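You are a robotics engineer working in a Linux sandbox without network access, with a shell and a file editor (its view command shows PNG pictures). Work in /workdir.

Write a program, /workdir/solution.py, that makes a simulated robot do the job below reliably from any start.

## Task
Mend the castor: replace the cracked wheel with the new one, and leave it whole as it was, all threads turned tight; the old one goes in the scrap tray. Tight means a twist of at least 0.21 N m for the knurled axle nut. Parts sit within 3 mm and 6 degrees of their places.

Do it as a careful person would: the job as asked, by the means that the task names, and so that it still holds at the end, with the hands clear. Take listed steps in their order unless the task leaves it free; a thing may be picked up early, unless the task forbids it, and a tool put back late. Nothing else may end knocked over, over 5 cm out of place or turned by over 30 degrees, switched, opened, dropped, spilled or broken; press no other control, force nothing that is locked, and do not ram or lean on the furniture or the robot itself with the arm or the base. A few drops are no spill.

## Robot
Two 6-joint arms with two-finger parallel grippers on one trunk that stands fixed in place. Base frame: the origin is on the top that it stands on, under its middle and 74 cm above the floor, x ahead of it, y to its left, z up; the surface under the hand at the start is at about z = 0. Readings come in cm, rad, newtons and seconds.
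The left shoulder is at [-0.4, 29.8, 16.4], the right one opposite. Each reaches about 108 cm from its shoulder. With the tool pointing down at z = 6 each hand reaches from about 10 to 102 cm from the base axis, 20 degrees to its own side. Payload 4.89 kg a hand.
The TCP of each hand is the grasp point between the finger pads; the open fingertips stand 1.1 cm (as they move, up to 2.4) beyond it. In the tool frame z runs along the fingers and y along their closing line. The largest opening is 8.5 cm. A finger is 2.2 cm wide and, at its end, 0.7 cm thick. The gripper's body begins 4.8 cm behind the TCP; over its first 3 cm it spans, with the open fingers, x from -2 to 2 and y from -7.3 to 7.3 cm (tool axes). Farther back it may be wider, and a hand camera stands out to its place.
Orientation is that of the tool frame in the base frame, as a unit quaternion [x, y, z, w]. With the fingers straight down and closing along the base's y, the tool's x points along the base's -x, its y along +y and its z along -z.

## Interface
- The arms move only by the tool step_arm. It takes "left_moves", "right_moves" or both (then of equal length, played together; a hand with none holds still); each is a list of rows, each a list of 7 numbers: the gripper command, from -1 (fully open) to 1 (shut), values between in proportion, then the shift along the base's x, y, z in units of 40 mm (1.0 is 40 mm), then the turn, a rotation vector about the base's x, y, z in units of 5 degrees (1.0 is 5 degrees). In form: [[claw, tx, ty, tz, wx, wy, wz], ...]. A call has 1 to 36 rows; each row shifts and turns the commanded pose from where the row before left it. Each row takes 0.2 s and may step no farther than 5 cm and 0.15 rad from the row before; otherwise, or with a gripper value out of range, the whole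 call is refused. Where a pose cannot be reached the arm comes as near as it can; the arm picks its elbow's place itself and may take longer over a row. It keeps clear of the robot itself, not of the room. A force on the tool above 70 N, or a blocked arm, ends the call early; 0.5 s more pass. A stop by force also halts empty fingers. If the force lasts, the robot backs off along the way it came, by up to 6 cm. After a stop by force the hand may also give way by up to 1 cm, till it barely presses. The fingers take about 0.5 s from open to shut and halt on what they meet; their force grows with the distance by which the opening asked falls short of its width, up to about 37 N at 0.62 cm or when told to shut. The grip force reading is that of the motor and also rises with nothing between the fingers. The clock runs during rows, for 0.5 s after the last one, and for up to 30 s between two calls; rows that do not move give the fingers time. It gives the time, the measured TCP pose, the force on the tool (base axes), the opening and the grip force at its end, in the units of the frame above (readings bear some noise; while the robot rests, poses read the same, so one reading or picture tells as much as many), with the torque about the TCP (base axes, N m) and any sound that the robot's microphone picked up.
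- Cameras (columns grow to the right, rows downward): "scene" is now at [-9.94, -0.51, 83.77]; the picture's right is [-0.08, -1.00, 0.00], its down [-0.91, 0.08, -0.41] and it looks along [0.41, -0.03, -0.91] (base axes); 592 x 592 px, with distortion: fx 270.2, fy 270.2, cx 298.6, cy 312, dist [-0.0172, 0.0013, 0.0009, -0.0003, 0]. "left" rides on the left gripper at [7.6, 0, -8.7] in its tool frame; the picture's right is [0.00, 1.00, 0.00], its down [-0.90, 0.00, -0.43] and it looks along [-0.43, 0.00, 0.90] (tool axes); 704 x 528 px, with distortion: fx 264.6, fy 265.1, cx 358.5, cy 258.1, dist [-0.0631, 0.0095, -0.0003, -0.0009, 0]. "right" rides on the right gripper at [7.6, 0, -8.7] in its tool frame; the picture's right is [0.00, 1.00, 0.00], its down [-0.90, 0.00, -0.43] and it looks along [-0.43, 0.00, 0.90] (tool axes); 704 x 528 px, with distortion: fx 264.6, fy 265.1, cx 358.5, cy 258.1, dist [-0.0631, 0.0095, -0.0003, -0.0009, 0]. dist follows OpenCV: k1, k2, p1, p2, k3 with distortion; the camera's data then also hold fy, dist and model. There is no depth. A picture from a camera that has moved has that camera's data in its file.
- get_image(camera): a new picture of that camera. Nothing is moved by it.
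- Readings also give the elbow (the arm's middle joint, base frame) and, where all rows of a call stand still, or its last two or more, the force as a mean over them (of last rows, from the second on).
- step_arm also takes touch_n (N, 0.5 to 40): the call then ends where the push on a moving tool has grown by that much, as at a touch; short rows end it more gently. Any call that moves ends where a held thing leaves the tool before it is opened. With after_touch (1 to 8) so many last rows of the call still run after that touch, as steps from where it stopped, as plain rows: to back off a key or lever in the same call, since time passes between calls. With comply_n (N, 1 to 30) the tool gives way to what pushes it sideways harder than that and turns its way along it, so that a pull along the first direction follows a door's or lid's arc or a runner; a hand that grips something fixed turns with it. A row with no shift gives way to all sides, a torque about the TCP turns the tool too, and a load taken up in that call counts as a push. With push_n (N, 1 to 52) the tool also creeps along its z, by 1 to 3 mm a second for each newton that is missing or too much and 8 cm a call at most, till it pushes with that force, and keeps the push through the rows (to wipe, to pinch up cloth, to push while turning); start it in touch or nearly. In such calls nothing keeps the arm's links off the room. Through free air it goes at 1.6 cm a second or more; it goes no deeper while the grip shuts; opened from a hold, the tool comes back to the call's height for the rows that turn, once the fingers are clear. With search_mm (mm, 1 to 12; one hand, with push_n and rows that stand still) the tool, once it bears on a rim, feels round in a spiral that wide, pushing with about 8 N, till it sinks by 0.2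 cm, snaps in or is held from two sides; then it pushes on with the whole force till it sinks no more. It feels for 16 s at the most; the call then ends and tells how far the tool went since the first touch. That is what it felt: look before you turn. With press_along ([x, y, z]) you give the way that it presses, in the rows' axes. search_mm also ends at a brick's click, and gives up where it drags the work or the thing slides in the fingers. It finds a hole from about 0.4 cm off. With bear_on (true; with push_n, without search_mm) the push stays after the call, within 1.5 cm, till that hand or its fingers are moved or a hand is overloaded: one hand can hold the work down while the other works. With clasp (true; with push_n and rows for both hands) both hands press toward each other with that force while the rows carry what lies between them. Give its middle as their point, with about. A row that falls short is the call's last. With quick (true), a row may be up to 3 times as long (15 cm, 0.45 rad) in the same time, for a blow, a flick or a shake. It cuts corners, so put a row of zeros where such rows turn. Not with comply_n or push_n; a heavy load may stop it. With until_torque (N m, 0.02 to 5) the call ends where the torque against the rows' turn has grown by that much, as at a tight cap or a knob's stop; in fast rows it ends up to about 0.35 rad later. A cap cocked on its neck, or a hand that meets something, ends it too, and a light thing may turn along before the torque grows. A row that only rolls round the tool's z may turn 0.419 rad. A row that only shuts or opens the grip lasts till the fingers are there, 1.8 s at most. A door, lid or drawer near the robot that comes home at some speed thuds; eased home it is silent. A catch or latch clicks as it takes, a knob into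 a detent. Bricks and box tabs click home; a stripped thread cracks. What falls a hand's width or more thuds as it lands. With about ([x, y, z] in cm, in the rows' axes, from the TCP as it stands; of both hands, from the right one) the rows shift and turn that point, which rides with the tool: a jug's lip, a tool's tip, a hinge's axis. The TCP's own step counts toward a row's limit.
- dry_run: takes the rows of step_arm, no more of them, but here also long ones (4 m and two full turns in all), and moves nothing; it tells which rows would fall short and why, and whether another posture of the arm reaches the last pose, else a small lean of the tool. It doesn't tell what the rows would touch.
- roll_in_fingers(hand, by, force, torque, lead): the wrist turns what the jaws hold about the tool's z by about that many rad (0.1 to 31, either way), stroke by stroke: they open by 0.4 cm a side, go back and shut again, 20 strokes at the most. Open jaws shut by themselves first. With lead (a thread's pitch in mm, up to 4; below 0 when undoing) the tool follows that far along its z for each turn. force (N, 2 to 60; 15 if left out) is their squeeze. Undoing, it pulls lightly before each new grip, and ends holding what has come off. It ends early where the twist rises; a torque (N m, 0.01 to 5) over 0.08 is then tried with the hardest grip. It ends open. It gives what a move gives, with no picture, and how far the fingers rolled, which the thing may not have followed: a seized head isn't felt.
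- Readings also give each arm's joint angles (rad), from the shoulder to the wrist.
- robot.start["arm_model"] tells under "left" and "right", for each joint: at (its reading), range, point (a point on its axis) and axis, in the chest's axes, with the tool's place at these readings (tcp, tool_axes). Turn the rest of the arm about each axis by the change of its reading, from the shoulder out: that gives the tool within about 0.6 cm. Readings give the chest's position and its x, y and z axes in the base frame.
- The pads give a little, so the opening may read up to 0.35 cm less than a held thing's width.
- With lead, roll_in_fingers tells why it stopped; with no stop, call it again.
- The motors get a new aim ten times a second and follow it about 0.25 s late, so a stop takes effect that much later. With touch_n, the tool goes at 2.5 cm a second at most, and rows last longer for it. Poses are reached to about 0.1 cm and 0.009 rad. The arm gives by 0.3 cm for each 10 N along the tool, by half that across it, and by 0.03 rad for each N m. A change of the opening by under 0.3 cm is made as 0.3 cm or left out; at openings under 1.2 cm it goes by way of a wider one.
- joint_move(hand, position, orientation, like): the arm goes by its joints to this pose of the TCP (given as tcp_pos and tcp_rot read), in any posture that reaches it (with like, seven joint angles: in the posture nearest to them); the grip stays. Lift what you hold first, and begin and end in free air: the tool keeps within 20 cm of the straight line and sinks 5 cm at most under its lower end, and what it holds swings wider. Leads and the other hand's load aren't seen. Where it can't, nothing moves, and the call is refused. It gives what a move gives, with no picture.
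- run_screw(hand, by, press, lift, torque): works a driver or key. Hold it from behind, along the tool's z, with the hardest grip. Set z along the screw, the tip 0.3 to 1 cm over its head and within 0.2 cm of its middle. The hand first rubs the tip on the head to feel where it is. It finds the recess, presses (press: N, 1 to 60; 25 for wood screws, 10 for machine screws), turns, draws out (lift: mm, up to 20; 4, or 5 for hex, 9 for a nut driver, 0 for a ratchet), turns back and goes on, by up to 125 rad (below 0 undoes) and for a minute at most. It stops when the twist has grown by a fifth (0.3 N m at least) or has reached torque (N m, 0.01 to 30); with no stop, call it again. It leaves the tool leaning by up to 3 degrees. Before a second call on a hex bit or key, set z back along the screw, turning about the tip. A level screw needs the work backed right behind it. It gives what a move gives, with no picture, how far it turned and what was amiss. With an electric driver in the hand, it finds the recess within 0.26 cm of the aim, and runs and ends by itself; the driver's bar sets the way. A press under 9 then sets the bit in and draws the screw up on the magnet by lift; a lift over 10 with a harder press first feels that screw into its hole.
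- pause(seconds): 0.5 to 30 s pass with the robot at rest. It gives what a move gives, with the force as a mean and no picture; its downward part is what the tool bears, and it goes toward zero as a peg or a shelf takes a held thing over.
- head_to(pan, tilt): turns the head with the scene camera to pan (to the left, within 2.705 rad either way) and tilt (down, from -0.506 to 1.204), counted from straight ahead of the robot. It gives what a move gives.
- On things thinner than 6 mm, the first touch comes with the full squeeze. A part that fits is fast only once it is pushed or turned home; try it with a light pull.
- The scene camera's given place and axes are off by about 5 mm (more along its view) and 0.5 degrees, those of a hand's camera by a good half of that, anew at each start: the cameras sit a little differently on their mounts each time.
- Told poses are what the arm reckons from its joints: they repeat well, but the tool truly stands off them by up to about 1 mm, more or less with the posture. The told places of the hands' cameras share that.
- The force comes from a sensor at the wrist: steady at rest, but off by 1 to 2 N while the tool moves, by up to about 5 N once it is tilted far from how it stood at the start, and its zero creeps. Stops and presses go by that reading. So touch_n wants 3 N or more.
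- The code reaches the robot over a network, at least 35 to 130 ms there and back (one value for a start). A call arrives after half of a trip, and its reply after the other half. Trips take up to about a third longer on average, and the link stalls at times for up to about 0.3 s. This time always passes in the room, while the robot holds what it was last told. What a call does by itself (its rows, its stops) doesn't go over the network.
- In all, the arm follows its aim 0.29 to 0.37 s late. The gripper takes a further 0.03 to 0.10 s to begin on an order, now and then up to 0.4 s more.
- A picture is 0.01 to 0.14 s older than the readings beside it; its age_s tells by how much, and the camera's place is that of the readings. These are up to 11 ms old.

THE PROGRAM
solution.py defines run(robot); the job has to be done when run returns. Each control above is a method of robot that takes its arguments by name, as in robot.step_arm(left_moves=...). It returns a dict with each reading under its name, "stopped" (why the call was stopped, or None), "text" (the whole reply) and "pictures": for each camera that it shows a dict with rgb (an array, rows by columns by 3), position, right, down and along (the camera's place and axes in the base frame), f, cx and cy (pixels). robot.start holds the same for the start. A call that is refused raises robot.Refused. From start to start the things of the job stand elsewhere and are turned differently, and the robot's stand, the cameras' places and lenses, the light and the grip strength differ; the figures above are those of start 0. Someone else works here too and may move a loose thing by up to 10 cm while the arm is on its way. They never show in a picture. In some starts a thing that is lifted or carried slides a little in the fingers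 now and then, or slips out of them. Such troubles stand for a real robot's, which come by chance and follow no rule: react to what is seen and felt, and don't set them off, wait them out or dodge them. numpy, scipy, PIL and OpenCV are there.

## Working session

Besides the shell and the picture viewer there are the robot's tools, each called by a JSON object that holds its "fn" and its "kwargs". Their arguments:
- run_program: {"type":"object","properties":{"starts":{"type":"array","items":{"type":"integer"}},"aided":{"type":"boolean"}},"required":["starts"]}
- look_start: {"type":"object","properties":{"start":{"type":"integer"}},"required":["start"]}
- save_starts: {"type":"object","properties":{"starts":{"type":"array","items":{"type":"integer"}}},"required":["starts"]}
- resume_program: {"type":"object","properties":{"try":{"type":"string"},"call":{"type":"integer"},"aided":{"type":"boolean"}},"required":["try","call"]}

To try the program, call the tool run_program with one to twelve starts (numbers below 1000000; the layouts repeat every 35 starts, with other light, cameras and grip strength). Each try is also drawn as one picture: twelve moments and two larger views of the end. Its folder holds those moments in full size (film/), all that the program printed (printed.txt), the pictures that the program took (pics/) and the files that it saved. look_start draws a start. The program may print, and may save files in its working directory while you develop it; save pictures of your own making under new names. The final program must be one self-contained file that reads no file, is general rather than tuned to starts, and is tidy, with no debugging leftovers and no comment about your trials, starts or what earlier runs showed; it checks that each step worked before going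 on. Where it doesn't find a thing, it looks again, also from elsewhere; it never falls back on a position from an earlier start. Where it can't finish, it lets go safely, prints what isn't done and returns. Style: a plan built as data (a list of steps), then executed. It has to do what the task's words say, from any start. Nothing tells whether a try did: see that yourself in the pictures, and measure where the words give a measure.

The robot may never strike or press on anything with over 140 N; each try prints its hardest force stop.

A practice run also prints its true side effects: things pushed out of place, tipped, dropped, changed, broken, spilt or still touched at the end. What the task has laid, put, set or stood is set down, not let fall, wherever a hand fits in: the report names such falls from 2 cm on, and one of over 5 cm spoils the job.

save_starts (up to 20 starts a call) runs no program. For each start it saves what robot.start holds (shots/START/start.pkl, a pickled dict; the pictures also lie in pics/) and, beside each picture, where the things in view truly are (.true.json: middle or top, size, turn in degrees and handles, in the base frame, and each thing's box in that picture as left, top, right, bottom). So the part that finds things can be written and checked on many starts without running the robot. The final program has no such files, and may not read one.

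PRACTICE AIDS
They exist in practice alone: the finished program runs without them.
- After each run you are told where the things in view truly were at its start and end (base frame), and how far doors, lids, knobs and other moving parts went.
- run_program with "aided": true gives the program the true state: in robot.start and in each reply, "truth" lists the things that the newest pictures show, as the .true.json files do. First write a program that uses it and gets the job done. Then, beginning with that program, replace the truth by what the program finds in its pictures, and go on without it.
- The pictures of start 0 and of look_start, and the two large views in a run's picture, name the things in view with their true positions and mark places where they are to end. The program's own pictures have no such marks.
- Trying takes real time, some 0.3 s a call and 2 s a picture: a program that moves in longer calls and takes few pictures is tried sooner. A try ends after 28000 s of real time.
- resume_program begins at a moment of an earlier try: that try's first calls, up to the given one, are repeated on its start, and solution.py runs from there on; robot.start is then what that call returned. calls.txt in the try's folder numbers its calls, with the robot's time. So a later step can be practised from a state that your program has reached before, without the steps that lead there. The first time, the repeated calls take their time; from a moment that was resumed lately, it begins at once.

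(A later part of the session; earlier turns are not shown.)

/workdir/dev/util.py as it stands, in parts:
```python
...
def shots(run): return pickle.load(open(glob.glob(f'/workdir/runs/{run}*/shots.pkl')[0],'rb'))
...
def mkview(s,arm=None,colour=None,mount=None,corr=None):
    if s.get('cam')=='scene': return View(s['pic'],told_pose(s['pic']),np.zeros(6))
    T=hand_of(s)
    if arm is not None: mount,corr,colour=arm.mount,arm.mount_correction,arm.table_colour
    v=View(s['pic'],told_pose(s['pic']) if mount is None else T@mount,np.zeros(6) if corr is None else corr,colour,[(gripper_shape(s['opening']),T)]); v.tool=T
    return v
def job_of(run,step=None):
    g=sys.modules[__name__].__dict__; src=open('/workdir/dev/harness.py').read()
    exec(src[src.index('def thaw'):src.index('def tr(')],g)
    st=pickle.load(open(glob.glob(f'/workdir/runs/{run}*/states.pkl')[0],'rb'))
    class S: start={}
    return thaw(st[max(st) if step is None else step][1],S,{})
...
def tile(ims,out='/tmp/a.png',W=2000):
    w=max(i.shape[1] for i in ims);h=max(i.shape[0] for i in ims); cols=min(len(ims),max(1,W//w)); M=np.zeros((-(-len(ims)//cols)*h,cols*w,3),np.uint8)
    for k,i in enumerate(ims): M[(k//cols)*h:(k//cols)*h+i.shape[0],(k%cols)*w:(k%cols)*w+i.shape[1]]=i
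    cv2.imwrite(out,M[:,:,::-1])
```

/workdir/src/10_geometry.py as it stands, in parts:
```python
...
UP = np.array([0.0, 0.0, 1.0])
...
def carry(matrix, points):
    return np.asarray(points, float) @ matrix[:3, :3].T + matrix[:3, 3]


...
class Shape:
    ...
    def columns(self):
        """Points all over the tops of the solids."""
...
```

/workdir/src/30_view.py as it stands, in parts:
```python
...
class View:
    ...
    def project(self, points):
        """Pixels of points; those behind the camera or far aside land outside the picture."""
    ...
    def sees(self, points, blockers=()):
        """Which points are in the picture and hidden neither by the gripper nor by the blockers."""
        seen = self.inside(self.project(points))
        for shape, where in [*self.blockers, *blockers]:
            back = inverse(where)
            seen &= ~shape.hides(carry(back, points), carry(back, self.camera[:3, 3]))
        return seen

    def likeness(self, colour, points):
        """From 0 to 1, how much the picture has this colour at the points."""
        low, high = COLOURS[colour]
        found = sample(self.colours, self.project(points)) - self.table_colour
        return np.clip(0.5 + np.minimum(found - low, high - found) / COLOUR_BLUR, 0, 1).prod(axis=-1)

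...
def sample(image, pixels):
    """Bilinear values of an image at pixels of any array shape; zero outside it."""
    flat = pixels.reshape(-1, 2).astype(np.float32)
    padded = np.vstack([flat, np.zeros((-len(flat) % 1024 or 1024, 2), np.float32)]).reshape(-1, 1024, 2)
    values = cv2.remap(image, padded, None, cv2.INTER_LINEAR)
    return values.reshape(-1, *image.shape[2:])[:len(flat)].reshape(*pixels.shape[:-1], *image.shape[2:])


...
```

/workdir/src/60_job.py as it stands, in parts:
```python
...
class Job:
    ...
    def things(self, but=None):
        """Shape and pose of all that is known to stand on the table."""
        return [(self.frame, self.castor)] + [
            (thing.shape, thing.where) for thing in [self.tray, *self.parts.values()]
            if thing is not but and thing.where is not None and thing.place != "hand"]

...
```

{"fn": "run_program", "kwargs": {"starts": [0,7,16], "aided": true}}

```text
start 0: the program ran to its end; ended at 186 s after 108 calls; force stops 0; side effects: none; picture: runs/015_start0/film.png
truly, at the start (base frame, cm): new wheel middle [55.9, -29.0, 1.4], turned -50.0 degrees; brake block middle [29.1, -14.7, 6.0], turned -45.0 degrees; outer wheel middle [28.3, -15.6, 7.7], turned -45.0 degrees; thread guard middle [28.3, -15.6, 8.8], turned -45.0 degrees; fork plate middle [31.0, -12.8, 10.2], turned -45.0 degrees; thick washer middle [28.3, -15.6, 10.4], turned -45.0 degrees; knurled axle nut middle [28.3, -15.6, 11.4], turned -45.0 degrees; cracked wheel middle [28.3, -15.6, 4.3], turned -45.0 degrees; scrap tray top [8.1, 13.1, 0.4], turned -45.0 degrees; leaflet middle [50.8, 2.6, 13.3], turned -48.0 degrees
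truly, at the end (base frame, cm): new wheel middle [55.9, -29.0, 1.4], turned -50.0 degrees; brake block middle [29.1, -14.7, 6.0], turned -45.0 degrees; outer wheel middle [28.3, -15.6, 7.7], turned -45.0 degrees; thread guard middle [28.3, -15.6, 8.8], turned -45.0 degrees; fork plate middle [31.0, -12.8, 10.2], turned -45.0 degrees; thick washer middle [34.3, -28.4, 0.3], turned 10.0 degrees; knurled axle nut middle [41.0, -30.1, 0.8], turned 43.0 degrees; cracked wheel middle [28.3, -15.6, 4.3], turned -45.0 degrees; scrap tray top [8.1, 13.1, 0.4], turned -45.0 degrees; leaflet middle [50.8, 2.6, 13.3], turned -48.0 degrees
28.17, -15.58, 12.52] yaw -0.797 tilt 0.004 F [-0.4, 0.4, 0.6] T [-0.05, -0.06, 0.0] o 4.0  
  #102 t179 r2  [28.17, -15.58, 12.52] yaw -0.797 tilt 0.004 F [-0.5, 0.4, 0.4] T [-0.04, -0.07, 0.01] o 2.56  
  #103 t181 r5 {'touch_n': 15} [28.14, -15.6, 14.87] yaw -0.797 tilt 0.004 F [0.3, 0.1, -0.2] T [-0.02, 0.06, -0.01] o 2.56  
  #104 t182 r1  [28.14, -15.59, 18.03] yaw -0.797 tilt 0.002 F [0.1, 0.6, -0.1] T [-0.07, 0.01, 0.0] o 2.56  
  #105 t183 r0 {'seconds': 0.5} [28.14, -15.59, 18.01] yaw -0.797 tilt 0.004 F [0.3, 0.3, 0.4] T [-0.04, 0.05, 0.01] o 2.56  
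  #106 image right (shot 14)
     align [ 28.112 -15.583  15.632] yaw -0.797 agree 0.75 change [-0.027 -0.01   0.029] [ 0.004 -0.01   0.   ]
     TRUTH thick washer [28.2, -15.6, 15.9] -45.0 0 [15.6, 16.1]
     in hand [-0.051 -0.02   0.029] [ 0.004 -0.01   0.   ]
STEP 7 lay_aside ['washer'] after call 106
  #108 t186 r12  [34.8, -31.23, 17.93] yaw 0.413 tilt 0.006 F [0.5, 0.7, 0.7] T [-0.11, 0.08, 0.0] o 0.0 stopped in row 10 (right hand): the held thing left the tool; the comm ['heard: thud']
Traceback (most recent call last):
  File "solution.py", line 1189, in run
    getattr(job,action)(*[job.parts[n] for n in names])
    ~~~~~~~~~~~~~~~~~~~^^^^^^^^^^^^^^^^^^^^^^^^^^^^^^^^
  File "solution.py", line 995, in lay_aside
    self.travel(at_height(hand, CRUISE))
    ~~~~~~~~~~~^^^^^^^^^^^^^^^^^^^^^^^^^
  File "solution.py", line 774, in travel
    self.arm.move(*across)
    ~~~~~~~~~~~~~^^^^^^^^^
  File "solution.py", line 623, in move
    self.play(self.rows(way), way[-1])
    ~~~~~~~~~^^^^^^^^^^^^^^^^^^^^^^^^^
  File "solution.py", line 617, in play
    raise Trouble(why)
<run_path>.Trouble: stopped in row 10 (right hand): the held thing left the tool; the commanded pose is now the measured one
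Traceback (most recent call last):
  File "solution.py", line 1189, in run
    getattr(job,action)(*[job.parts[n] for n in names])
    ~~~~~~~~~~~~~~~~~~~^^^^^^^^^^^^^^^^^^^^^^^^^^^^^^^^
  File "solution.py", line 995, in lay_aside
    self.travel(at_height(hand, CRUISE))
    ~~~~~~~~~~~^^^^^^^^^^^^^^^^^^^^^^^^^
  File "solution.py", line 774, in travel
    self.arm.move(*across)
    ~~~~~~~~~~~~~^^^^^^^^^
  File "solution.py", line 623, in move
    self.play(self.rows(way), way[-1])
    ~~~~~~~~~^^^^^^^^^^^^^^^^^^^^^^^^^
  File "solution.py", line 617, in play
    raise Trouble(why)
<run_path>.Trouble: stopped in row 10 (right hand): the held thing left the tool; the commanded pose is now the measured one

start 7: the program ran to its end; ended at 142 s after 83 calls; force stops 0; side effects: none; picture: runs/015_start7/film.png
truly, at the start (base frame, cm): new wheel middle [17.4, 4.3, 1.4], turned 24.0 degrees; outer wheel middle [26.9, 14.1, 7.7], turned -135.0 degrees; thread guard middle [26.9, 14.1, 8.8], turned -135.0 degrees; fork plate middle [29.6, 11.4, 10.2], turned -135.0 degrees; knurled axle nut middle [26.9, 14.1, 11.4], turned -135.0 degrees; cracked wheel middle [26.9, 14.1, 4.3], turned -135.0 degrees; scrap tray top [55.5, 34.3, 0.4], turned -135.0 degrees; leaflet middle [52.8, -3.7, 13.3], turned -138.0 degrees; scrap tray middle [55.5, 34.3, 2.0], turned -135.0 degrees
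truly, at the end (base frame, cm): new wheel middle [17.4, 4.3, 1.4], turned 24.0 degrees; brake block middle [27.7, 13.3, 6.0], turned -135.0 degrees; outer wheel middle [26.9, 14.1, 7.7], turned -137.0 degrees; thread guard middle [26.9, 14.1, 8.8], turned -135.0 degrees; fork plate middle [29.6, 11.4, 10.2], turned -135.0 degrees; thick washer middle [26.9, 14.1, 10.4], turned -135.0 degrees; knurled axle nut middle [31.1, 19.1, 1.2], turned -143.0 degrees; cracked wheel middle [26.8, 14.1, 4.3], turned -136.0 degrees; scrap tray top [55.5, 34.3, 0.4], turned -135.0 degrees; leaflet middle [52.8, -3.7, 13.3], turned -138.0 degrees; scrap tray middle [55.5, 34.3, 2.0], turned -135.0 degrees
  
  #76 t134 l14  [26.92, 14.17, 13.99] yaw 2.059 tilt 0.004 F [-0.6, 0.2, -0.3] T [0.0, -0.09, 0.01] o 2.89  
  #77 t137 l9 {'touch_n': 5} [26.92, 14.16, 14.73] yaw 2.059 tilt 0.004 F [-0.2, -0.1, -1.3] T [0.01, -0.02, 0.0] o 2.89  
  #78 t138 l1 {'touch_n': 15} [26.89, 14.17, 15.16] yaw 2.059 tilt 0.004 F [-0.2, 0.4, -1.1] T [-0.07, -0.02, -0.02] o 2.89  
  #79 t139 l1  [26.9, 14.19, 18.06] yaw 2.059 tilt 0.004 F [-0.3, 0.0, -1.1] T [0.0, -0.04, -0.01] o 2.89  
  #80 t140 l0 {'seconds': 0.5} [26.9, 14.19, 18.05] yaw 2.059 tilt 0.004 F [0.0, 0.0, -1.2] T [-0.02, 0.0, -0.01] o 2.89  
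  #81 image left (shot 10)
     align [26.854 14.265 15.296] yaw 2.059 agree 0.79 change [ 0.098 -0.002 -0.137] [-0.004  0.015  0.   ]
     TRUTH knurled axle nut [26.9, 14.2, 16.2] 79.0 0 [15.4, 17.0]
     in hand [ 0.138  0.01  -0.138] [-0.004  0.015  0.   ]
STEP 5 lay_aside ['nut'] after call 81
  #83 t142 l30  [30.62, 19.25, 18.0] yaw 1.355 tilt 0.007 F [0.0, 0.1, -0.2] T [-0.02, -0.01, -0.01] o 0.0 stopped in row 8 (left hand): the held thing left the tool; the comman 
Traceback (most recent call last):
  File "solution.py", line 1189, in run
    getattr(job,action)(*[job.parts[n] for n in names])
    ~~~~~~~~~~~~~~~~~~~^^^^^^^^^^^^^^^^^^^^^^^^^^^^^^^^
  File "solution.py", line 995, in lay_aside
    self.travel(at_height(hand, CRUISE))
    ~~~~~~~~~~~^^^^^^^^^^^^^^^^^^^^^^^^^
  File "solution.py", line 774, in travel
    self.arm.move(*across)
    ~~~~~~~~~~~~~^^^^^^^^^
  File "solution.py", line 623, in move
    self.play(self.rows(way), way[-1])
    ~~~~~~~~~^^^^^^^^^^^^^^^^^^^^^^^^^
  File "solution.py", line 617, in play
    raise Trouble(why)
<run_path>.Trouble: stopped in row 8 (left hand): the held thing left the tool; the commanded pose is now the measured one
Traceback (most recent call last):
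  File "solution.py", line 1189, in run
    getattr(job,action)(*[job.parts[n] for n in names])
    ~~~~~~~~~~~~~~~~~~~^^^^^^^^^^^^^^^^^^^^^^^^^^^^^^^^
  File "solution.py", line 995, in lay_aside
    self.travel(at_height(hand, CRUISE))
    ~~~~~~~~~~~^^^^^^^^^^^^^^^^^^^^^^^^^
  File "solution.py", line 774, in travel
    self.arm.move(*across)
    ~~~~~~~~~~~~~^^^^^^^^^
  File "solution.py", line 623, in move
    self.play(self.rows(way), way[-1])
    ~~~~~~~~~^^^^^^^^^^^^^^^^^^^^^^^^^
  File "solution.py", line 617, in play
    raise Trouble(why)
<run_path>.Trouble: stopped in row 8 (left hand): the held thing left the tool; the commanded pose is now the measured one

start 16: the program ran to its end; ended at 360 s after 237 calls; force stops 0; side effects: wheel cracked is still touched; picture: runs/015_start16/film.png
truly, at the start (base frame, cm): new wheel middle [45.0, -25.6, 1.4], turned 71.0 degrees; brake block middle [25.6, -11.2, 6.0], turned -45.0 degrees; outer wheel middle [24.7, -12.0, 7.7], turned -45.0 degrees; thread guard middle [24.7, -12.0, 8.8], turned -45.0 degrees; fork plate middle [27.5, -9.3, 10.2], turned -45.0 degrees; thick washer middle [24.7, -12.0, 10.4], turned -45.0 degrees; knurled axle nut middle [24.7, -12.0, 11.4], turned -45.0 degrees; cracked wheel middle [24.7, -12.0, 4.3], turned -45.0 degrees; scrap tray top [4.6, 16.6, 0.4], turned -45.0 degrees; leaflet middle [41.4, 9.0, 13.3], turned -33.0 degrees
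truly, at the end (base frame, cm): new wheel middle [45.0, -25.6, 1.4], turned 71.0 degrees; brake block middle [38.1, -18.8, 1.0], turned -45.0 degrees; outer wheel middle [14.9, 0.1, 1.4], turned -46.0 degrees; thread guard middle [34.9, -44.0, 0.5], turned -45.0 degrees; fork plate middle [6.6, -12.2, 0.8], turned -45.0 degrees; thick washer middle [39.0, -36.0, 0.3], turned 45.0 degrees; knurled axle nut middle [32.9, -30.0, 0.8], turned 37.0 degrees; cracked wheel middle [24.7, -12.1, 15.1], turned -45.0 degrees; scrap tray top [4.6, 16.6, 0.4], turned -45.0 degrees; leaflet middle [41.4, 9.0, 13.3], turned -33.0 degrees; scrap tray middle [4.6, 16.6, 2.0], turned -45.0 degrees
 block [38.1, -18.8, 1.0] -45.0 0 [0.0, 2.0]
STEP 16 take_off ['cracked wheel'] after call 226
  #227 t342 r2  [34.71, -22.15, 18.0] yaw 0.775 tilt 0.000 F [0.2, 0.1, 0.1] T [0.0, 0.01, 0.0] o 5.12  
  #228 t344 r5  [24.7, -11.95, 17.99] yaw 0.775 tilt 0.004 F [0.3, 0.0, 0.4] T [0.01, 0.0, 0.01] o 5.12  
  #229 t345 r2  [24.65, -12.05, 12.72] yaw 0.775 tilt 0.000 F [-0.2, 0.3, 0.5] T [-0.04, -0.07, 0.01] o 5.12  
  #230 t346 r1  [24.83, -12.05, 12.45] yaw 0.784 tilt 0.000 F [-0.6, 0.3, 0.7] T [-0.05, -0.12, 0.02] o 5.12  
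  #231 t347 r1  [24.79, -12.02, 12.16] yaw 0.775 tilt 0.000 F [0.1, 0.3, 0.9] T [-0.02, 0.0, 0.02] o 5.12  
  #232 t351 r17 {'touch_n': 4.0} [24.77, -12.03, 7.25] yaw 0.775 tilt 0.000 F [0.0, -0.1, 0.8] T [0.03, -0.02, 0.05] o 5.12  
  #233 t353 r2  [24.76, -12.02, 7.25] yaw 0.775 tilt 0.000 F [-0.7, 0.0, 0.5] T [0.01, -0.11, 0.04] o 3.81  
  #234 t358 r20 {'touch_n': 15} [24.81, -12.06, 16.85] yaw 0.775 tilt 0.000 F [-0.4, 0.0, -0.6] T [0.02, -0.08, 0.0] o 3.81  
  #235 t359 r1  [24.69, -12.09, 18.07] yaw 0.775 tilt 0.000 F [0.4, 0.2, -1.2] T [-0.01, 0.01, -0.03] o 3.81  
  #236 t360 r0 {'seconds': 0.5} [24.7, -12.09, 18.06] yaw 0.775 tilt 0.000 F [0.1, -0.1, -1.1] T [0.02, -0.02, -0.02] o 3.81  
  #237 image right (shot 37)
     align [ 24.695 -12.105  13.664] yaw 0.775 agree 0.71 change [-0.007 -0.015 -0.038] [ 0.001 -0.004 -0.   ]
     TRUTH cracked wheel [24.7, -12.1, 15.1] -45.0 0 [13.7, 16.5]
     in hand [-0.024 -0.018 -0.038] [ 0.001 -0.004 -0.   ]
STEP 17 scrap ['cracked wheel'] after call 237
Traceback (most recent call last):
  File "solution.py", line 1189, in run
    getattr(job,action)(*[job.parts[n] for n in names])
    ~~~~~~~~~~~~~~~~~~~^^^^^^^^^^^^^^^^^^^^^^^^^^^^^^^^
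  File "solution.py", line 1015, in scrap
    hand = self.best_pose(poses, part.width + PLAY, self.tray, wanted=1.5)
  File "solution.py", line 785, in best_pose
    raise Trouble("no pose with room for the hand is in reach")
<run_path>.Trouble: no pose with room for the hand is in reach
Traceback (most recent call last):
  File "solution.py", line 1189, in run
    getattr(job,action)(*[job.parts[n] for n in names])
    ~~~~~~~~~~~~~~~~~~~^^^^^^^^^^^^^^^^^^^^^^^^^^^^^^^^
  File "solution.py", line 1015, in scrap
    hand = self.best_pose(poses, part.width + PLAY, self.tray, wanted=1.5)
  File "solution.py", line 785, in best_pose
    raise Trouble("no pose with room for the hand is in reach")
<run_path>.Trouble: no pose with room for the hand is in reach
```

```bash
cd /workdir; ls -la --time-style=full-iso runs/015*/ | grep -E "printed|solution|runs"; cut -c1-230 runs/015_start16/printed.txt | head -150
```

```text
runs/015_start0/:
-rw-r--r--  1 agent agent    15812 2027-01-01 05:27:12.629656354 +0000 printed.txt
-rw-r--r--  1 agent agent    56182 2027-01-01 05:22:57.200213371 +0000 solution.py
runs/015_start16/:
-rw-r--r--  1 agent agent    31771 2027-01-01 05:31:03.125667373 +0000 printed.txt
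-rw-r--r--  1 agent agent    56182 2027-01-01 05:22:56.876968709 +0000 solution.py
runs/015_start7/:
-rw-r--r--  1 agent agent    12650 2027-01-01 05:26:26.969654171 +0000 printed.txt
-rw-r--r--  1 agent agent    56182 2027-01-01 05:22:58.857294280 +0000 solution.py
STEP 0 find_castor [] after call 0
  #1 t1 r0 {'seconds': 0.5} [51.33, -28.23, 32.7] yaw 0.000 tilt 0.000 F [0.0, -0.3, 0.0] T [0.04, 0.0, -0.01] o 8.51  
  #2 image left (shot 0)
  #3 t2 r0 {'seconds': 0.5} [51.33, -28.23, 32.7] yaw 0.000 tilt 0.000 F [-0.1, 0.1, 0.1] T [-0.02, -0.01, 0.0] o 8.51  
  #4 image right (shot 1)
  #5 image scene (shot 2)
     search [(0.83, [24.8, -12.6]), (0.5, [25.4, 10.2]), (0.49, [0.2, -39.0])]
STEP 1 park_other_arm [] after call 5
  #6 t7 l16  [15.19, 13.49, 61.95] yaw -0.801 tilt 0.003 F [0.2, 0.1, -0.5] T [-0.02, 0.02, 0.0] o 8.51  
STEP 2 survey [] after call 6
  #7 t10 r11  [24.79, -12.57, 32.01] yaw 0.784 tilt 0.004 F [0.5, -0.2, 0.3] T [0.07, 0.05, -0.03] o 8.51  
  #8 t11 r0 {'seconds': 0.5} [24.83, -12.57, 32.01] yaw 0.781 tilt 0.006 F [0.5, -0.3, 0.4] T [0.08, 0.05, -0.03] o 8.51  
  #9 image right (shot 3)
     search [(0.93, [24.5, -12.3])]
     align [ 24.859 -12.188   0.   ] yaw 0.778 agree 0.69 change [ 0.333 -0.174  0.   ] [ 0.     0.    -0.007]
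  #10 image scene (shot 4)
     search [(0.74, [4.5, 18.4]), (0.59, [-0.9, 23.2]), (0.5, [0.9, 6.4]), (0.49, [14.7, 20.2])]
     align [ 5.122 16.177  0.   ] yaw 0.781 agree 0.70 change [-1.111 -2.049  0.   ] [ 0.     0.    -0.004]
     colours 0.54
     align [-0.866 22.937  0.   ] yaw 0.641 agree 0.22 change [-0.107 -0.264  0.   ] [ 0.     0.    -0.014]
     colours 0.46
     align [0.071 8.408 0.   ] yaw 1.036 agree 0.27 change [1.334 1.68  0.   ] [ 0.     0.    -0.011]
     colours 0.42
     align [13.517 21.606  0.   ] yaw 0.121 agree 0.20 change [-0.949  1.531  0.   ] [ 0.    0.   -0.01]
     colours 0.35
     search [(0.89, [45.3, -26.0]), (0.71, [25.5, -11.6]), (0.56, [24.3, 13.0]), (0.5, [-0.3, -0.2])]
     align [ 44.75  -25.731   0.   ] yaw 0.000 agree 0.66 change [-0.509  0.256  0.   ] [0. 0. 0.]
     colours 1.00
     align [24.263 12.497  0.   ] yaw -0.000 agree 0.27 change [ 0.004 -0.516  0.   ] [ 0.  0. -0.]
     colours 0.66
     align [ 0.63  -0.351  0.   ] yaw 0.000 agree 0.27 change [ 0.971 -0.163  0.   ] [0. 0. 0.]
     colours 0.54
  #12 t15 r2  [24.62, -12.41, 31.97] yaw 0.618 tilt 0.006 F [0.7, -0.3, 0.4] T [0.04, 0.08, -0.01] o 8.51  
  #13 t16 r0 {'seconds': 0.5} [24.62, -12.41, 31.98] yaw 0.620 tilt 0.006 F [0.4, -0.1, 0.1] T [0.01, 0.05, 0.0] o 8.51  
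  #14 image right (shot 5)
     search [(0.76, [4.5, 18.4]), (0.5, [0.3, 6.4]), (0.4, [68.1, -17.0]), (0.37, [80.7, -29.0])]
     align [ 5.036 16.11   0.   ] yaw 0.778 agree 0.74 change [-1.22  -2.036  0.   ] [ 0.     0.    -0.007]
     colours 0.54
     align [0.078 8.334 0.   ] yaw 1.095 agree 0.22 change [1.574 1.117 0.   ] [0.    0.    0.048]
     colours 0.42
     align [ 68.027 -17.056   0.   ] yaw 0.634 agree 0.05 change [-0.067 -0.035  0.   ] [ 0.     0.    -0.021]
     colours 0.00
     align [ 80.517 -29.43    0.   ] yaw 1.261 agree 0.07 change [-0.464  0.023  0.   ] [ 0.     0.    -0.048]
     colours 0.55
  #16 t21 r12  [24.63, -12.4, 31.94] yaw 2.221 tilt 0.002 F [0.1, -0.2, 0.3] T [0.04, 0.0, 0.0] o 8.51  
  #17 t22 r0 {'seconds': 0.5} [24.63, -12.4, 31.94] yaw 2.219 tilt 0.002 F [0.0, -0.4, 0.3] T [0.07, -0.01, 0.0] o 8.51  
  #18 image right (shot 6)
     search [(0.73, [4.5, 18.4]), (0.72, [6.9, 15.4]), (0.51, [14.1, 20.2]), (0.49, [13.5, 6.4])]
     align [ 5.175 16.238  0.   ] yaw 0.777 agree 0.52 change [-1.031 -2.044  0.   ] [ 0.     0.    -0.008]
     colours 0.78
     align [ 5.208 16.207  0.   ] yaw 0.777 agree 0.52 change [-0.826  1.635  0.   ] [0.    0.    0.123]
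     colours 0.78
     align [12.364 20.818  0.   ] yaw -0.049 agree 0.31 change [-1.601  0.821  0.   ] [ 0.    0.   -0.18]
     colours 0.38
     align [12.233  4.636  0.   ] yaw 0.056 agree 0.22 change [-1.447 -1.601  0.   ] [ 0.     0.    -0.075]
     colours 0.41
STEP 3 measure_castor [] after call 18
  #19 t25 r6  [24.78, -12.19, 18.01] yaw 2.963 tilt 0.006 F [0.2, 0.0, 0.7] T [0.0, 0.03, 0.01] o 8.51  
  #20 t26 r0 {'seconds': 0.5} [24.79, -12.18, 18.04] yaw 2.961 tilt 0.006 F [-0.2, -0.1, 0.7] T [0.0, -0.03, 0.01] o 8.51  
  #21 image right (shot 7)
  #22 t30 r12  [24.79, -12.19, 18.02] yaw 1.397 tilt 0.004 F [-0.1, 0.2, 0.4] T [0.0, -0.04, 0.0] o 8.51  
  #23 t31 r0 {'seconds': 0.5} [24.79, -12.19, 18.02] yaw 1.399 tilt 0.004 F [-0.1, 0.1, 0.4] T [0.0, -0.03, 0.01] o 8.51  
  #24 image right (shot 8)
  #25 t34 r12  [24.79, -12.2, 17.99] yaw -0.158 tilt 0.004 F [-0.1, 0.3, 0.5] T [-0.02, -0.05, 0.03] o 8.51  
  #26 t35 r0 {'seconds': 0.5} [24.79, -12.2, 17.99] yaw -0.158 tilt 0.004 F [-0.1, -0.1, 0.5] T [0.03, -0.04, 0.03] o 8.51  
  #27 image right (shot 9)
  #28 t39 r12  [24.79, -12.21, 18.02] yaw -1.724 tilt 0.004 F [0.2, -0.1, 0.2] T [0.04, 0.01, 0.01] o 8.51  
  #29 t40 r0 {'seconds': 0.5} [24.79, -12.21, 18.02] yaw -1.721 tilt 0.004 F [0.1, 0.0, 0.2] T [0.04, 0.0, 0.01] o 8.51  
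  #30 image right (shot 10)
     align [ 24.756 -12.08    0.   ] yaw 0.780 agree 0.70 change [0.002 0.149 0.   ] [-0.     0.001  0.002]
mount [ 0.144  0.009 -0.488 -0.006  0.    -0.001] castor [ 24.764 -12.068] 0.7796204093536969
STEP 4 unscrew ['nut'] after call 30
  #31 t42 r2  [24.79, -12.21, 18.01] yaw -1.721 tilt 0.004 F [0.2, 0.0, 0.5] T [0.02, 0.01, 0.01] o 4.24  
  #32 t43 r2  [24.68, -12.12, 17.97] yaw -1.979 tilt 0.004 F [-0.1, 0.1, 0.3] T [0.03, -0.03, 0.0] o 4.24  
  #33 t44 r1  [24.78, -12.08, 15.47] yaw -1.977 tilt 0.004 F [0.3, 0.3, 0.9] T [-0.03, 0.02, 0.02] o 4.24  
  #34 t45 r1  [24.72, -12.07, 15.1] yaw -1.977 tilt 0.004 F [-0.2, 0.1, 0.9] T [0.0, -0.06, 0.0] o 4.24  
  #35 t46 r1  [24.73, -12.07, 14.83] yaw -1.969 tilt 0.006 F [-0.2, 0.0, 0.4] T [0.02, -0.04, 0.02] o 4.24  
  #36 t48 r6 {'touch_n': 4.0} [24.72, -12.08, 13.26] yaw -1.969 tilt 0.004 F [0.3, 0.3, 0.8] T [-0.03, 0.04, 0.0] o 4.24  
  #37 t50 r2  [24.72, -12.08, 13.29] yaw -1.972 tilt 0.006 F [0.4, 0.3, 0.6] T [-0.01, 0.05, -0.01] o 2.91  
  #38 t54 r14  [24.72, -12.05, 13.37] yaw -3.058 tilt 0.003 F [-3.7, -1.6, 4.0] T [0.13, 0.06, -0.02] o 2.88  
  #39 t56 r9 {'touch_n': 5} [24.72, -12.05, 13.37] yaw -3.060 tilt 0.003 F [-0.1, -0.7, 0.1] T [0.13, 0.09, 0.01] o 2.88 stopped in row 5 (right hand): the force on the tool changed by as muc 
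  #40 t57 r1  [24.72, -12.05, 13.37] yaw -3.060 tilt 0.003 F [0.3, -0.5, 0.3] T [0.12, 0.11, 0.0] o 2.88  
  #41 t58 r2  [24.72, -12.05, 13.37] yaw -3.060 tilt 0.003 F [0.1, 0.2, 0.1] T [-0.03, 0.02, 0.01] o 4.29  
  #42 t62 r14  [24.77, -12.08, 13.32] yaw -1.977 tilt 0.002 F [0.1, 0.2, 0.3] T [-0.02, -0.04, 0.01] o 4.29  
  #43 t63 r2  [24.75, -12.06, 13.33] yaw -1.974 tilt 0.002 F [-1.0, 1.1, 1.0] T [-0.04, 0.0, -0.01] o 2.91  
  #44 t67 r14  [24.75, -12.07, 13.46] yaw -3.054 tilt 0.006 F [-0.5, -0.1, 2.9] T [-0.07, 0.02, -0.02] o 2.91  
  #45 t68 r9 {'touch_n': 5} [24.75, -12.07, 13.46] yaw -3.056 tilt 0.004 F [0.8, 1.0, -1.3] T [-0.17, 0.05, 0.04] o 2.91 stopped in row 5 (right hand): the force on the tool changed by as muc 
  #46 t69 r1  [24.75, -12.07, 13.46] yaw -3.056 tilt 0.004 F [0.4, 0.3, 0.3] T [-0.1, -0.02, 0.04] o 2.91  
  #47 t71 r2  [24.75, -12.07, 13.46] yaw -3.056 tilt 0.004 F [0.2, 0.4, 0.0] T [-0.04, 0.03, 0.0] o 4.24  
  #48 t74 r14  [24.77, -12.08, 13.44] yaw -1.969 tilt 0.002 F [0.1, 0.0, 0.4] T [0.0, -0.02, -0.01] o 4.24  
  #49 t76 r2  [24.76, -12.06, 13.45] yaw -1.969 tilt 0.002 F [-0.8, 0.8, 0.7] T [-0.01, -0.02, -0.02] o 3.01  
  #50 t79 r14  [24.76, -12.03, 13.55] yaw -3.056 tilt 0.004 F [-0.8, -0.4, 3.1] T [-0.02, -0.02, -0.05] o 3.01  
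  #51 t81 r9 {'touch_n': 5} [24.76, -12.03, 13.55] yaw -3.058 tilt 0.004 F [0.0, -0.2, -0.6] T [-0.01, 0.03, 0.02] o 3.01 stopped in row 5 (right hand): the force on the tool changed by as muc 
  #52 t82 r1  [24.76, -12.03, 13.55] yaw -3.058 tilt 0.004 F [0.0, 0.0, -0.4] T [0.0, -0.01, 0.01] o 3.01  
  #53 t83 r2  [24.77, -12.02, 13.55] yaw -3.058 tilt 0.007 F [-0.1, 0.3, -0.1] T [-0.02, -0.02, 0.0] o 4.29  
  #54 t87 r14  [24.78, -12.03, 13.54] yaw -1.977 tilt 0.010 F [0.3, 0.1, 0.1] T [-0.01, 0.03, 0.02] o 4.29  
  #55 t89 r2  [24.75, -12.0, 13.55] yaw -1.974 tilt 0.009 F [-0.1, 0.2, 0.1] T [-0.02, 0.0, 0.0] o 2.96  
  #56 t93 r14  [24.77, -12.05, 13.65] yaw -3.056 tilt 0.004 F [-0.9, -0.9, 3.1] T [0.02, -0.02, -0.04] o 2.96  
  #57 t94 r9 {'touch_n': 5} [24.77, -12.05, 13.65] yaw -3.060 tilt 0.004 F [-0.1, -0.4, -0.5] T [0.01, 0.01, 0.02] o 2.96 stopped in row 5 (right hand): the force on the tool changed by as muc 
  #58 t95 r1  [24.77, -12.05, 13.65] yaw -3.060 tilt 0.004 F [-0.3, -0.2, 0.1] T [0.03, -0.06, 0.01] o 2.96  
  #59 t97 r2  [24.77, -12.05, 13.65] yaw -3.060 tilt 0.004 F [-0.1, 0.1, 0.0] T [0.01, -0.04, -0.01] o 4.29  
  #60 t100 r14  [24.8, -12.05, 13.64] yaw -1.972 tilt 0.004 F [-0.1, 0.0, 0.3] T [0.04, -0.02, 0.0] o 4.29  
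  #61 t102 r2  [24.77, -12.03, 13.64] yaw -1.969 tilt 0.004 F [-1.6, 0.8, 0.6] T [0.04, 0.02, 0.0] o 2.85  
  #62 t105 r14  [24.76, -12.06, 13.75] yaw -3.056 tilt 0.004 F [-0.2, -1.5, 3.3] T [0.25, 0.09, -0.04] o 2.85  
  #63 t107 r9 {'touch_n': 5} [24.76, -12.06, 13.75] yaw -3.058 tilt 0.004 F [-0.4, -0.5, -0.1] T [0.02, -0.02, -0.01] o 2.85 stopped in row 5 (right hand): the force on the tool changed by as muc 
  #64 t108 r1  [24.76, -12.06, 13.75] yaw -3.058 tilt 0.004 F [0.1, -0.2, 0.3] T [0.02, 0.02, -0.01] o 2.85  
  #65 t109 r2  [24.76, -12.05, 13.75] yaw -3.058 tilt 0.009 F [-0.1, 0.1, 0.1] T [-0.01, -0.03, 0.01] o 4.29  
  #66 t113 r14  [24.79, -12.06, 13.74] yaw -1.972 tilt 0.004 F [-0.3, 0.1, 0.4] T [-0.01, -0.06, 0.01] o 4.29  
  #67 t114 r2  [24.76, -12.04, 13.74] yaw -1.969 tilt 0.002 F [-1.6, 1.3, 0.7] T [0.03, -0.04, -0.01] o 2.96  
  #68 t118 r14  [24.77, -12.05, 13.83] yaw -3.054 tilt 0.004 F [-0.9, -0.3, 3.4] T [-0.04, -0.03, -0.03] o 2.96  
  #69 t119 r9 {'touch_n': 5} [24.77, -12.05, 13.83] yaw -3.056 tilt 0.004 F [-0.6, 0.2, 0.1] T [-0.06, -0.04, 0.04] o 2.96 stopped in row 5 (right hand): the force on the tool changed by as muc 
  #70 t120 r1  [24.77, -12.05, 13.83] yaw -3.056 tilt 0.004 F [-0.7, 0.1, 0.2] T [-0.02, -0.1, 0.04] o 2.96  
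  #71 t122 r2  [24.77, -12.05, 13.83] yaw -3.056 tilt 0.004 F [-0.3, 0.5, 0.3] T [-0.06, -0.06, 0.01] o 4.24  
  #72 t125 r14  [24.79, -12.06, 13.8] yaw -1.972 tilt 0.002 F [-0.5, 0.2, 0.2] T [-0.02, -0.08, 0.0] o 4.24  
  #73 t127 r2  [24.76, -12.04, 13.82] yaw -1.972 tilt 0.002 F [-1.8, 1.0, 0.8] T [0.02, -0.02, 0.01] o 3.01  
  #74 t130 r14  [24.76, -12.05, 13.93] yaw -3.058 tilt 0.006 F [-1.0, -1.9, 3.3] T [0.28, 0.04, -0.02] o 3.01  
  #75 t132 r9 {'touch_n': 5} [24.76, -12.05, 13.93] yaw -3.056 tilt 0.006 F [-0.3, -0.3, 0.1] T [-0.01, 0.02, 0.04] o 3.01 stopped in row 4 (right hand): the force on the tool changed by as muc 
  #76 t133 r1  [24.76, -12.05, 13.93] yaw -3.056 tilt 0.006 F [-0.2, 0.0, 0.0] T [-0.02, -0.02, 0.04] o 3.01  
  #77 t134 r2  [24.76, -12.05, 13.93] yaw -3.056 tilt 0.006 F [-0.2, 0.0, 0.2] T [-0.02, -0.02, 0.01] o 4.29  
  #78 t138 r14  [24.76, -12.07, 13.93] yaw -1.969 tilt 0.002 F [-0.2, 0.0, 0.0] T [0.01, -0.04, 0.0] o 4.29  
  #79 t139 r2  [24.75, -12.06, 13.94] yaw -1.969 tilt 0.002 F [-0.6, 0.5, 0.6] T [0.0, -0.06, -0.02] o 2.96  
  #80 t143 r14  [24.76, -12.03, 13.97] yaw -3.056 tilt 0.006 F [0.1, 0.4, 0.4] T [-0.02, -0.01, -0.03] o 2.96  
  #81 t145 r9 {'touch_n': 5} [24.75, -12.04, 14.72] yaw -3.058 tilt 0.006 F [-0.1, 0.0, -0.7] T [0.02, -0.01, -0.01] o 2.96  
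  #82 t146 r1 {'touch_n': 15} [24.73, -12.05, 15.07] yaw -3.058 tilt 0.006 F [0.2, 0.2, -0.8] T [-0.01, 0.03, -0.01] o 2.96  
  #83 t147 r1  [24.73, -12.06, 18.0] yaw -3.058 tilt 0.006 F [0.0, 0.3, -1.0] T [-0.03, -0.02, -0.02] o 2.96  
  #84 t148 r0 {'seconds': 0.5} [24.74, -12.05, 17.98] yaw -3.058 tilt 0.006 F [0.1, 0.0, -0.9] T [0.02, -0.01, -0.02] o 2.96  
  #85 image right (shot 11)
     align [ 24.701 -12.052  15.327] yaw -3.058 agree 0.81 change [ 0.027 -0.026 -0.047] [ 0.002 -0.019  0.   ]
     TRUTH knurled axle nut [24.7, -12.0, 16.2] 177.0 0 [15.4, 17.0]
     in hand [-0.022 -0.031 -0.048] [ 0.002 -0.019  0.   ]
STEP 5 lay_aside ['nut'] after call 85
  #87 t154 r20  [32.88, -29.97, 17.98] yaw 0.777 tilt 0.003 F [0.1, 0.4, -0.6] T [-0.04, 0.01, 0.01] o 2.96  
  #88 t155 r0 {'seconds': 0.5} [32.92, -29.98, 17.98] yaw 0.778 tilt 0.003 F [0.0, 0.4, -0.5] T [-0.03, 0.0, 0.01] o 2.96  
  #89 image right (shot 12)
     align [ 32.973 -29.949  15.284] yaw 0.777 agree 0.86 change [ 0.06  -0.022 -0.023] [ 0.003 -0.012 -0.   ]
  #90 t156 r0 {'seconds': 0.5} [32.92, -29.98, 17.98] yaw 0.778 tilt 0.003 F [-0.1, 0.2, -0.2] T [-0.01, -0.01, 0.02] o 2.96  
  #91 image right (shot 13)
  #92 t158 r3  [32.86, -29.98, 8.23] yaw 0.778 tilt 0.003 F [-0.1, 0.1, 0.2] T [0.02, -0.02, 0.0] o 2.96  
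  #93 t160 r10 {'touch_n': 4.0} [32.84, -29.98, 3.49] yaw 0.778 tilt 0.003 F [0.0, 0.0, 0.0] T [0.01, -0.01, 0.03] o 2.96  
  #94 t163 r11 {'touch_n': 4.0} [32.89, -29.99, 2.58] yaw 0.778 tilt 0.003 F [0.3, 0.0, 0.9] T [-0.01, -0.02, 0.03] o 2.96 stopped in row 8 (right hand): the force on the tool changed by as muc 
  #95 t164 r2  [32.88, -29.99, 2.58] yaw 0.778 tilt 0.003 F [-0.1, 0.2, 0.9] T [-0.03, -0.04, 0.03] o 4.24  
  #96 t166 r4  [32.82, -29.97, 17.98] yaw 0.778 tilt 0.003 F [-0.3, 0.0, -0.3] T [-0.01, -0.07, -0.05] o 4.24  
  #97 t167 r0 {'seconds': 0.5} [32.85, -29.97, 17.99] yaw 0.778 tilt 0.003 F [0.0, 0.0, -0.6] T [0.01, -0.03, -0.05] o 4.24  
  #98 image right (shot 14)
     align [ 32.883 -29.955   0.   ] yaw 0.780 agree 0.92 change [-0.051  0.115  0.   ] [0. 0. 0.]
     TRUTH knurled axle nut [32.9, -30.0, 0.8] 37.0 0 [0.0, 1.6]
STEP 6 take_off ['washer'] after call 98
  #99 t168 r2  [32.85, -29.97, 17.98] yaw 0.778 tilt 0.003 F [-0.1, -0.1, -0.3] T [0.01, -0.04, -0.05] o 3.97  
  #100 t174 r22  [24.75, -12.01, 17.99] yaw -0.797 tilt 0.002 F [0.0, -0.4, 0.3] T [0.1, -0.04, -0.01] o 3.97  
  #101 t175 r1  [24.72, -11.97, 14.04] yaw -0.797 tilt 0.000 F [-0.1, 0.1, 0.8] T [0.01, -0.04, 0.0] o 3.97  
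```

View /workdir/runs/015_start16/film.png

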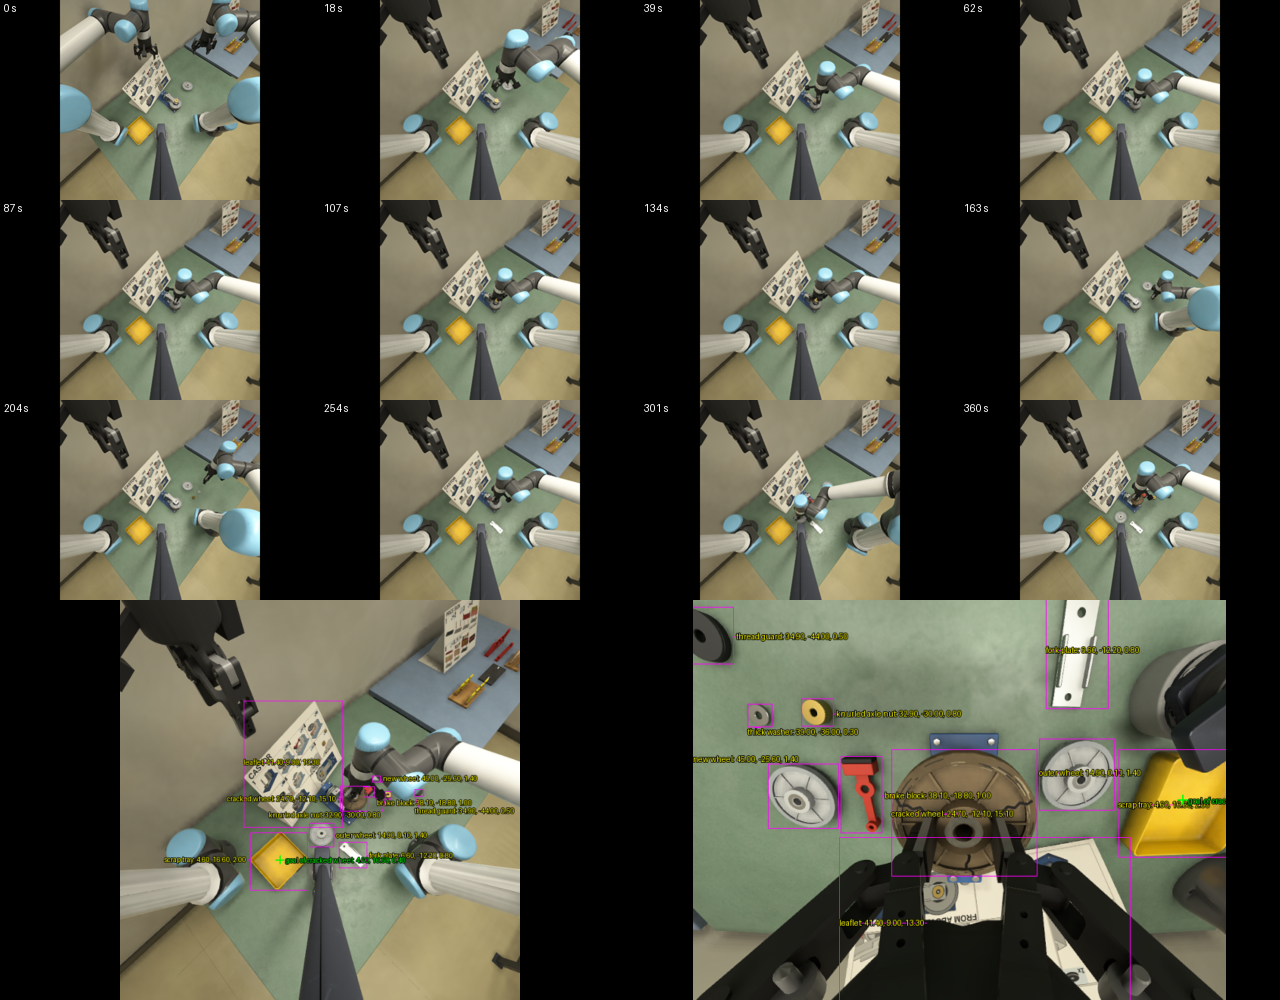

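```bash
cd /workdir; cat > dev/d1.py <<'E'
from util import *
job=job_of('015_start16',17); S=shots('015_start16')
cols=job.table.columns(job.things())
im=np.zeros((115,161,3),np.uint8); im[job.table.bare]=(0,120,0); im[job.table.covered&~job.table.bare]=(90,90,90)
for x,y,z in cols: im[int(round(x))+15,int(round(y))+80]=(255,0,0) if z>20 else (255,255,0) if z>5 else (0,120,255)
im=cv2.resize(im[::-1,::-1],None,fx=5,fy=5,interpolation=cv2.INTER_NEAREST)
v=mkview(S[3],arm=job.arm)
for c,p in job.tray.shape.patches:
    P=carry(job.tray.where,p); print(c,v.likeness(c,P),v.sees(P+0.15*UP,[(job.tray.shape,job.tray.where)]),(sample(v.colours,v.project(P))-v.table_colour).round(2).tolist())
tile([im,S[3]['pic']['rgb'],S[4]['pic']['rgb'],S[6]['pic']['rgb']],W=1700)
E
cd dev; python3 d1.py; ls ../runs/015_start7/film
```

```text
table [0. 0. 1.] [ True  True  True] [[-0.18000000715255737, -0.07999999821186066, -0.33000001311302185], [-0.18000000715255737, -0.07999999821186066, -0.25], [-0.019999999552965164, 0.009999999776482582, 0.07999999821186066]]
table [1. 1. 1.] [ True  True  True] [[-0.009999999776482582, 0.009999999776482582, 0.07999999821186066], [0.019999999552965164, 0.009999999776482582, 0.009999999776482582], [0.019999999552965164, 0.009999999776482582, -0.019999999552965164]]
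yellow [1. 1. 0.] [ True  True  True] [[0.30000001192092896, 0.6000000238418579, -0.019999999552965164], [0.3199999928474426, 0.6700000166893005, 0.0], [0.8199999928474426, 1.2599999904632568, -0.8899999856948853]]
yellow [1.] [ True] [[0.5199999809265137, 0.8600000143051147, -0.15000000596046448]]
table [1.    0.248 0.652] [ True  True  True] [[0.019999999552965164, -0.0, -0.15000000596046448], [0.03999999910593033, 0.07999999821186066, -0.20000000298023224], [0.03999999910593033, 0.05999999865889549, -0.2800000011920929]]
table [0. 0. 0.] [False False False] [[0.9599999785423279, 1.3799999952316284, -0.7400000095367432], [1.0299999713897705, 1.4500000476837158, -0.6700000166893005], [0.9800000190734863, 1.399999976158142, -0.6800000071525574]]
yellow [1. 0. 0.] [ True  True  True] [[0.5299999713897705, 0.8799999952316284, -0.20000000298023224], [0.8199999928474426, 1.2100000381469727, -0.5099999904632568], [0.8399999737739563, 1.2799999713897705, -0.9399999976158142]]
yellow [0.] [ True] [[0.8899999856948853, 1.3200000524520874, -0.7200000286102295]]
00_0s.png
01_11s.png
02_22s.png
03_40s.png
04_50s.png
05_62s.png
06_75s.png
07_87s.png
08_99s.png
09_119s.png
10_134s.png
11_142s.png
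```

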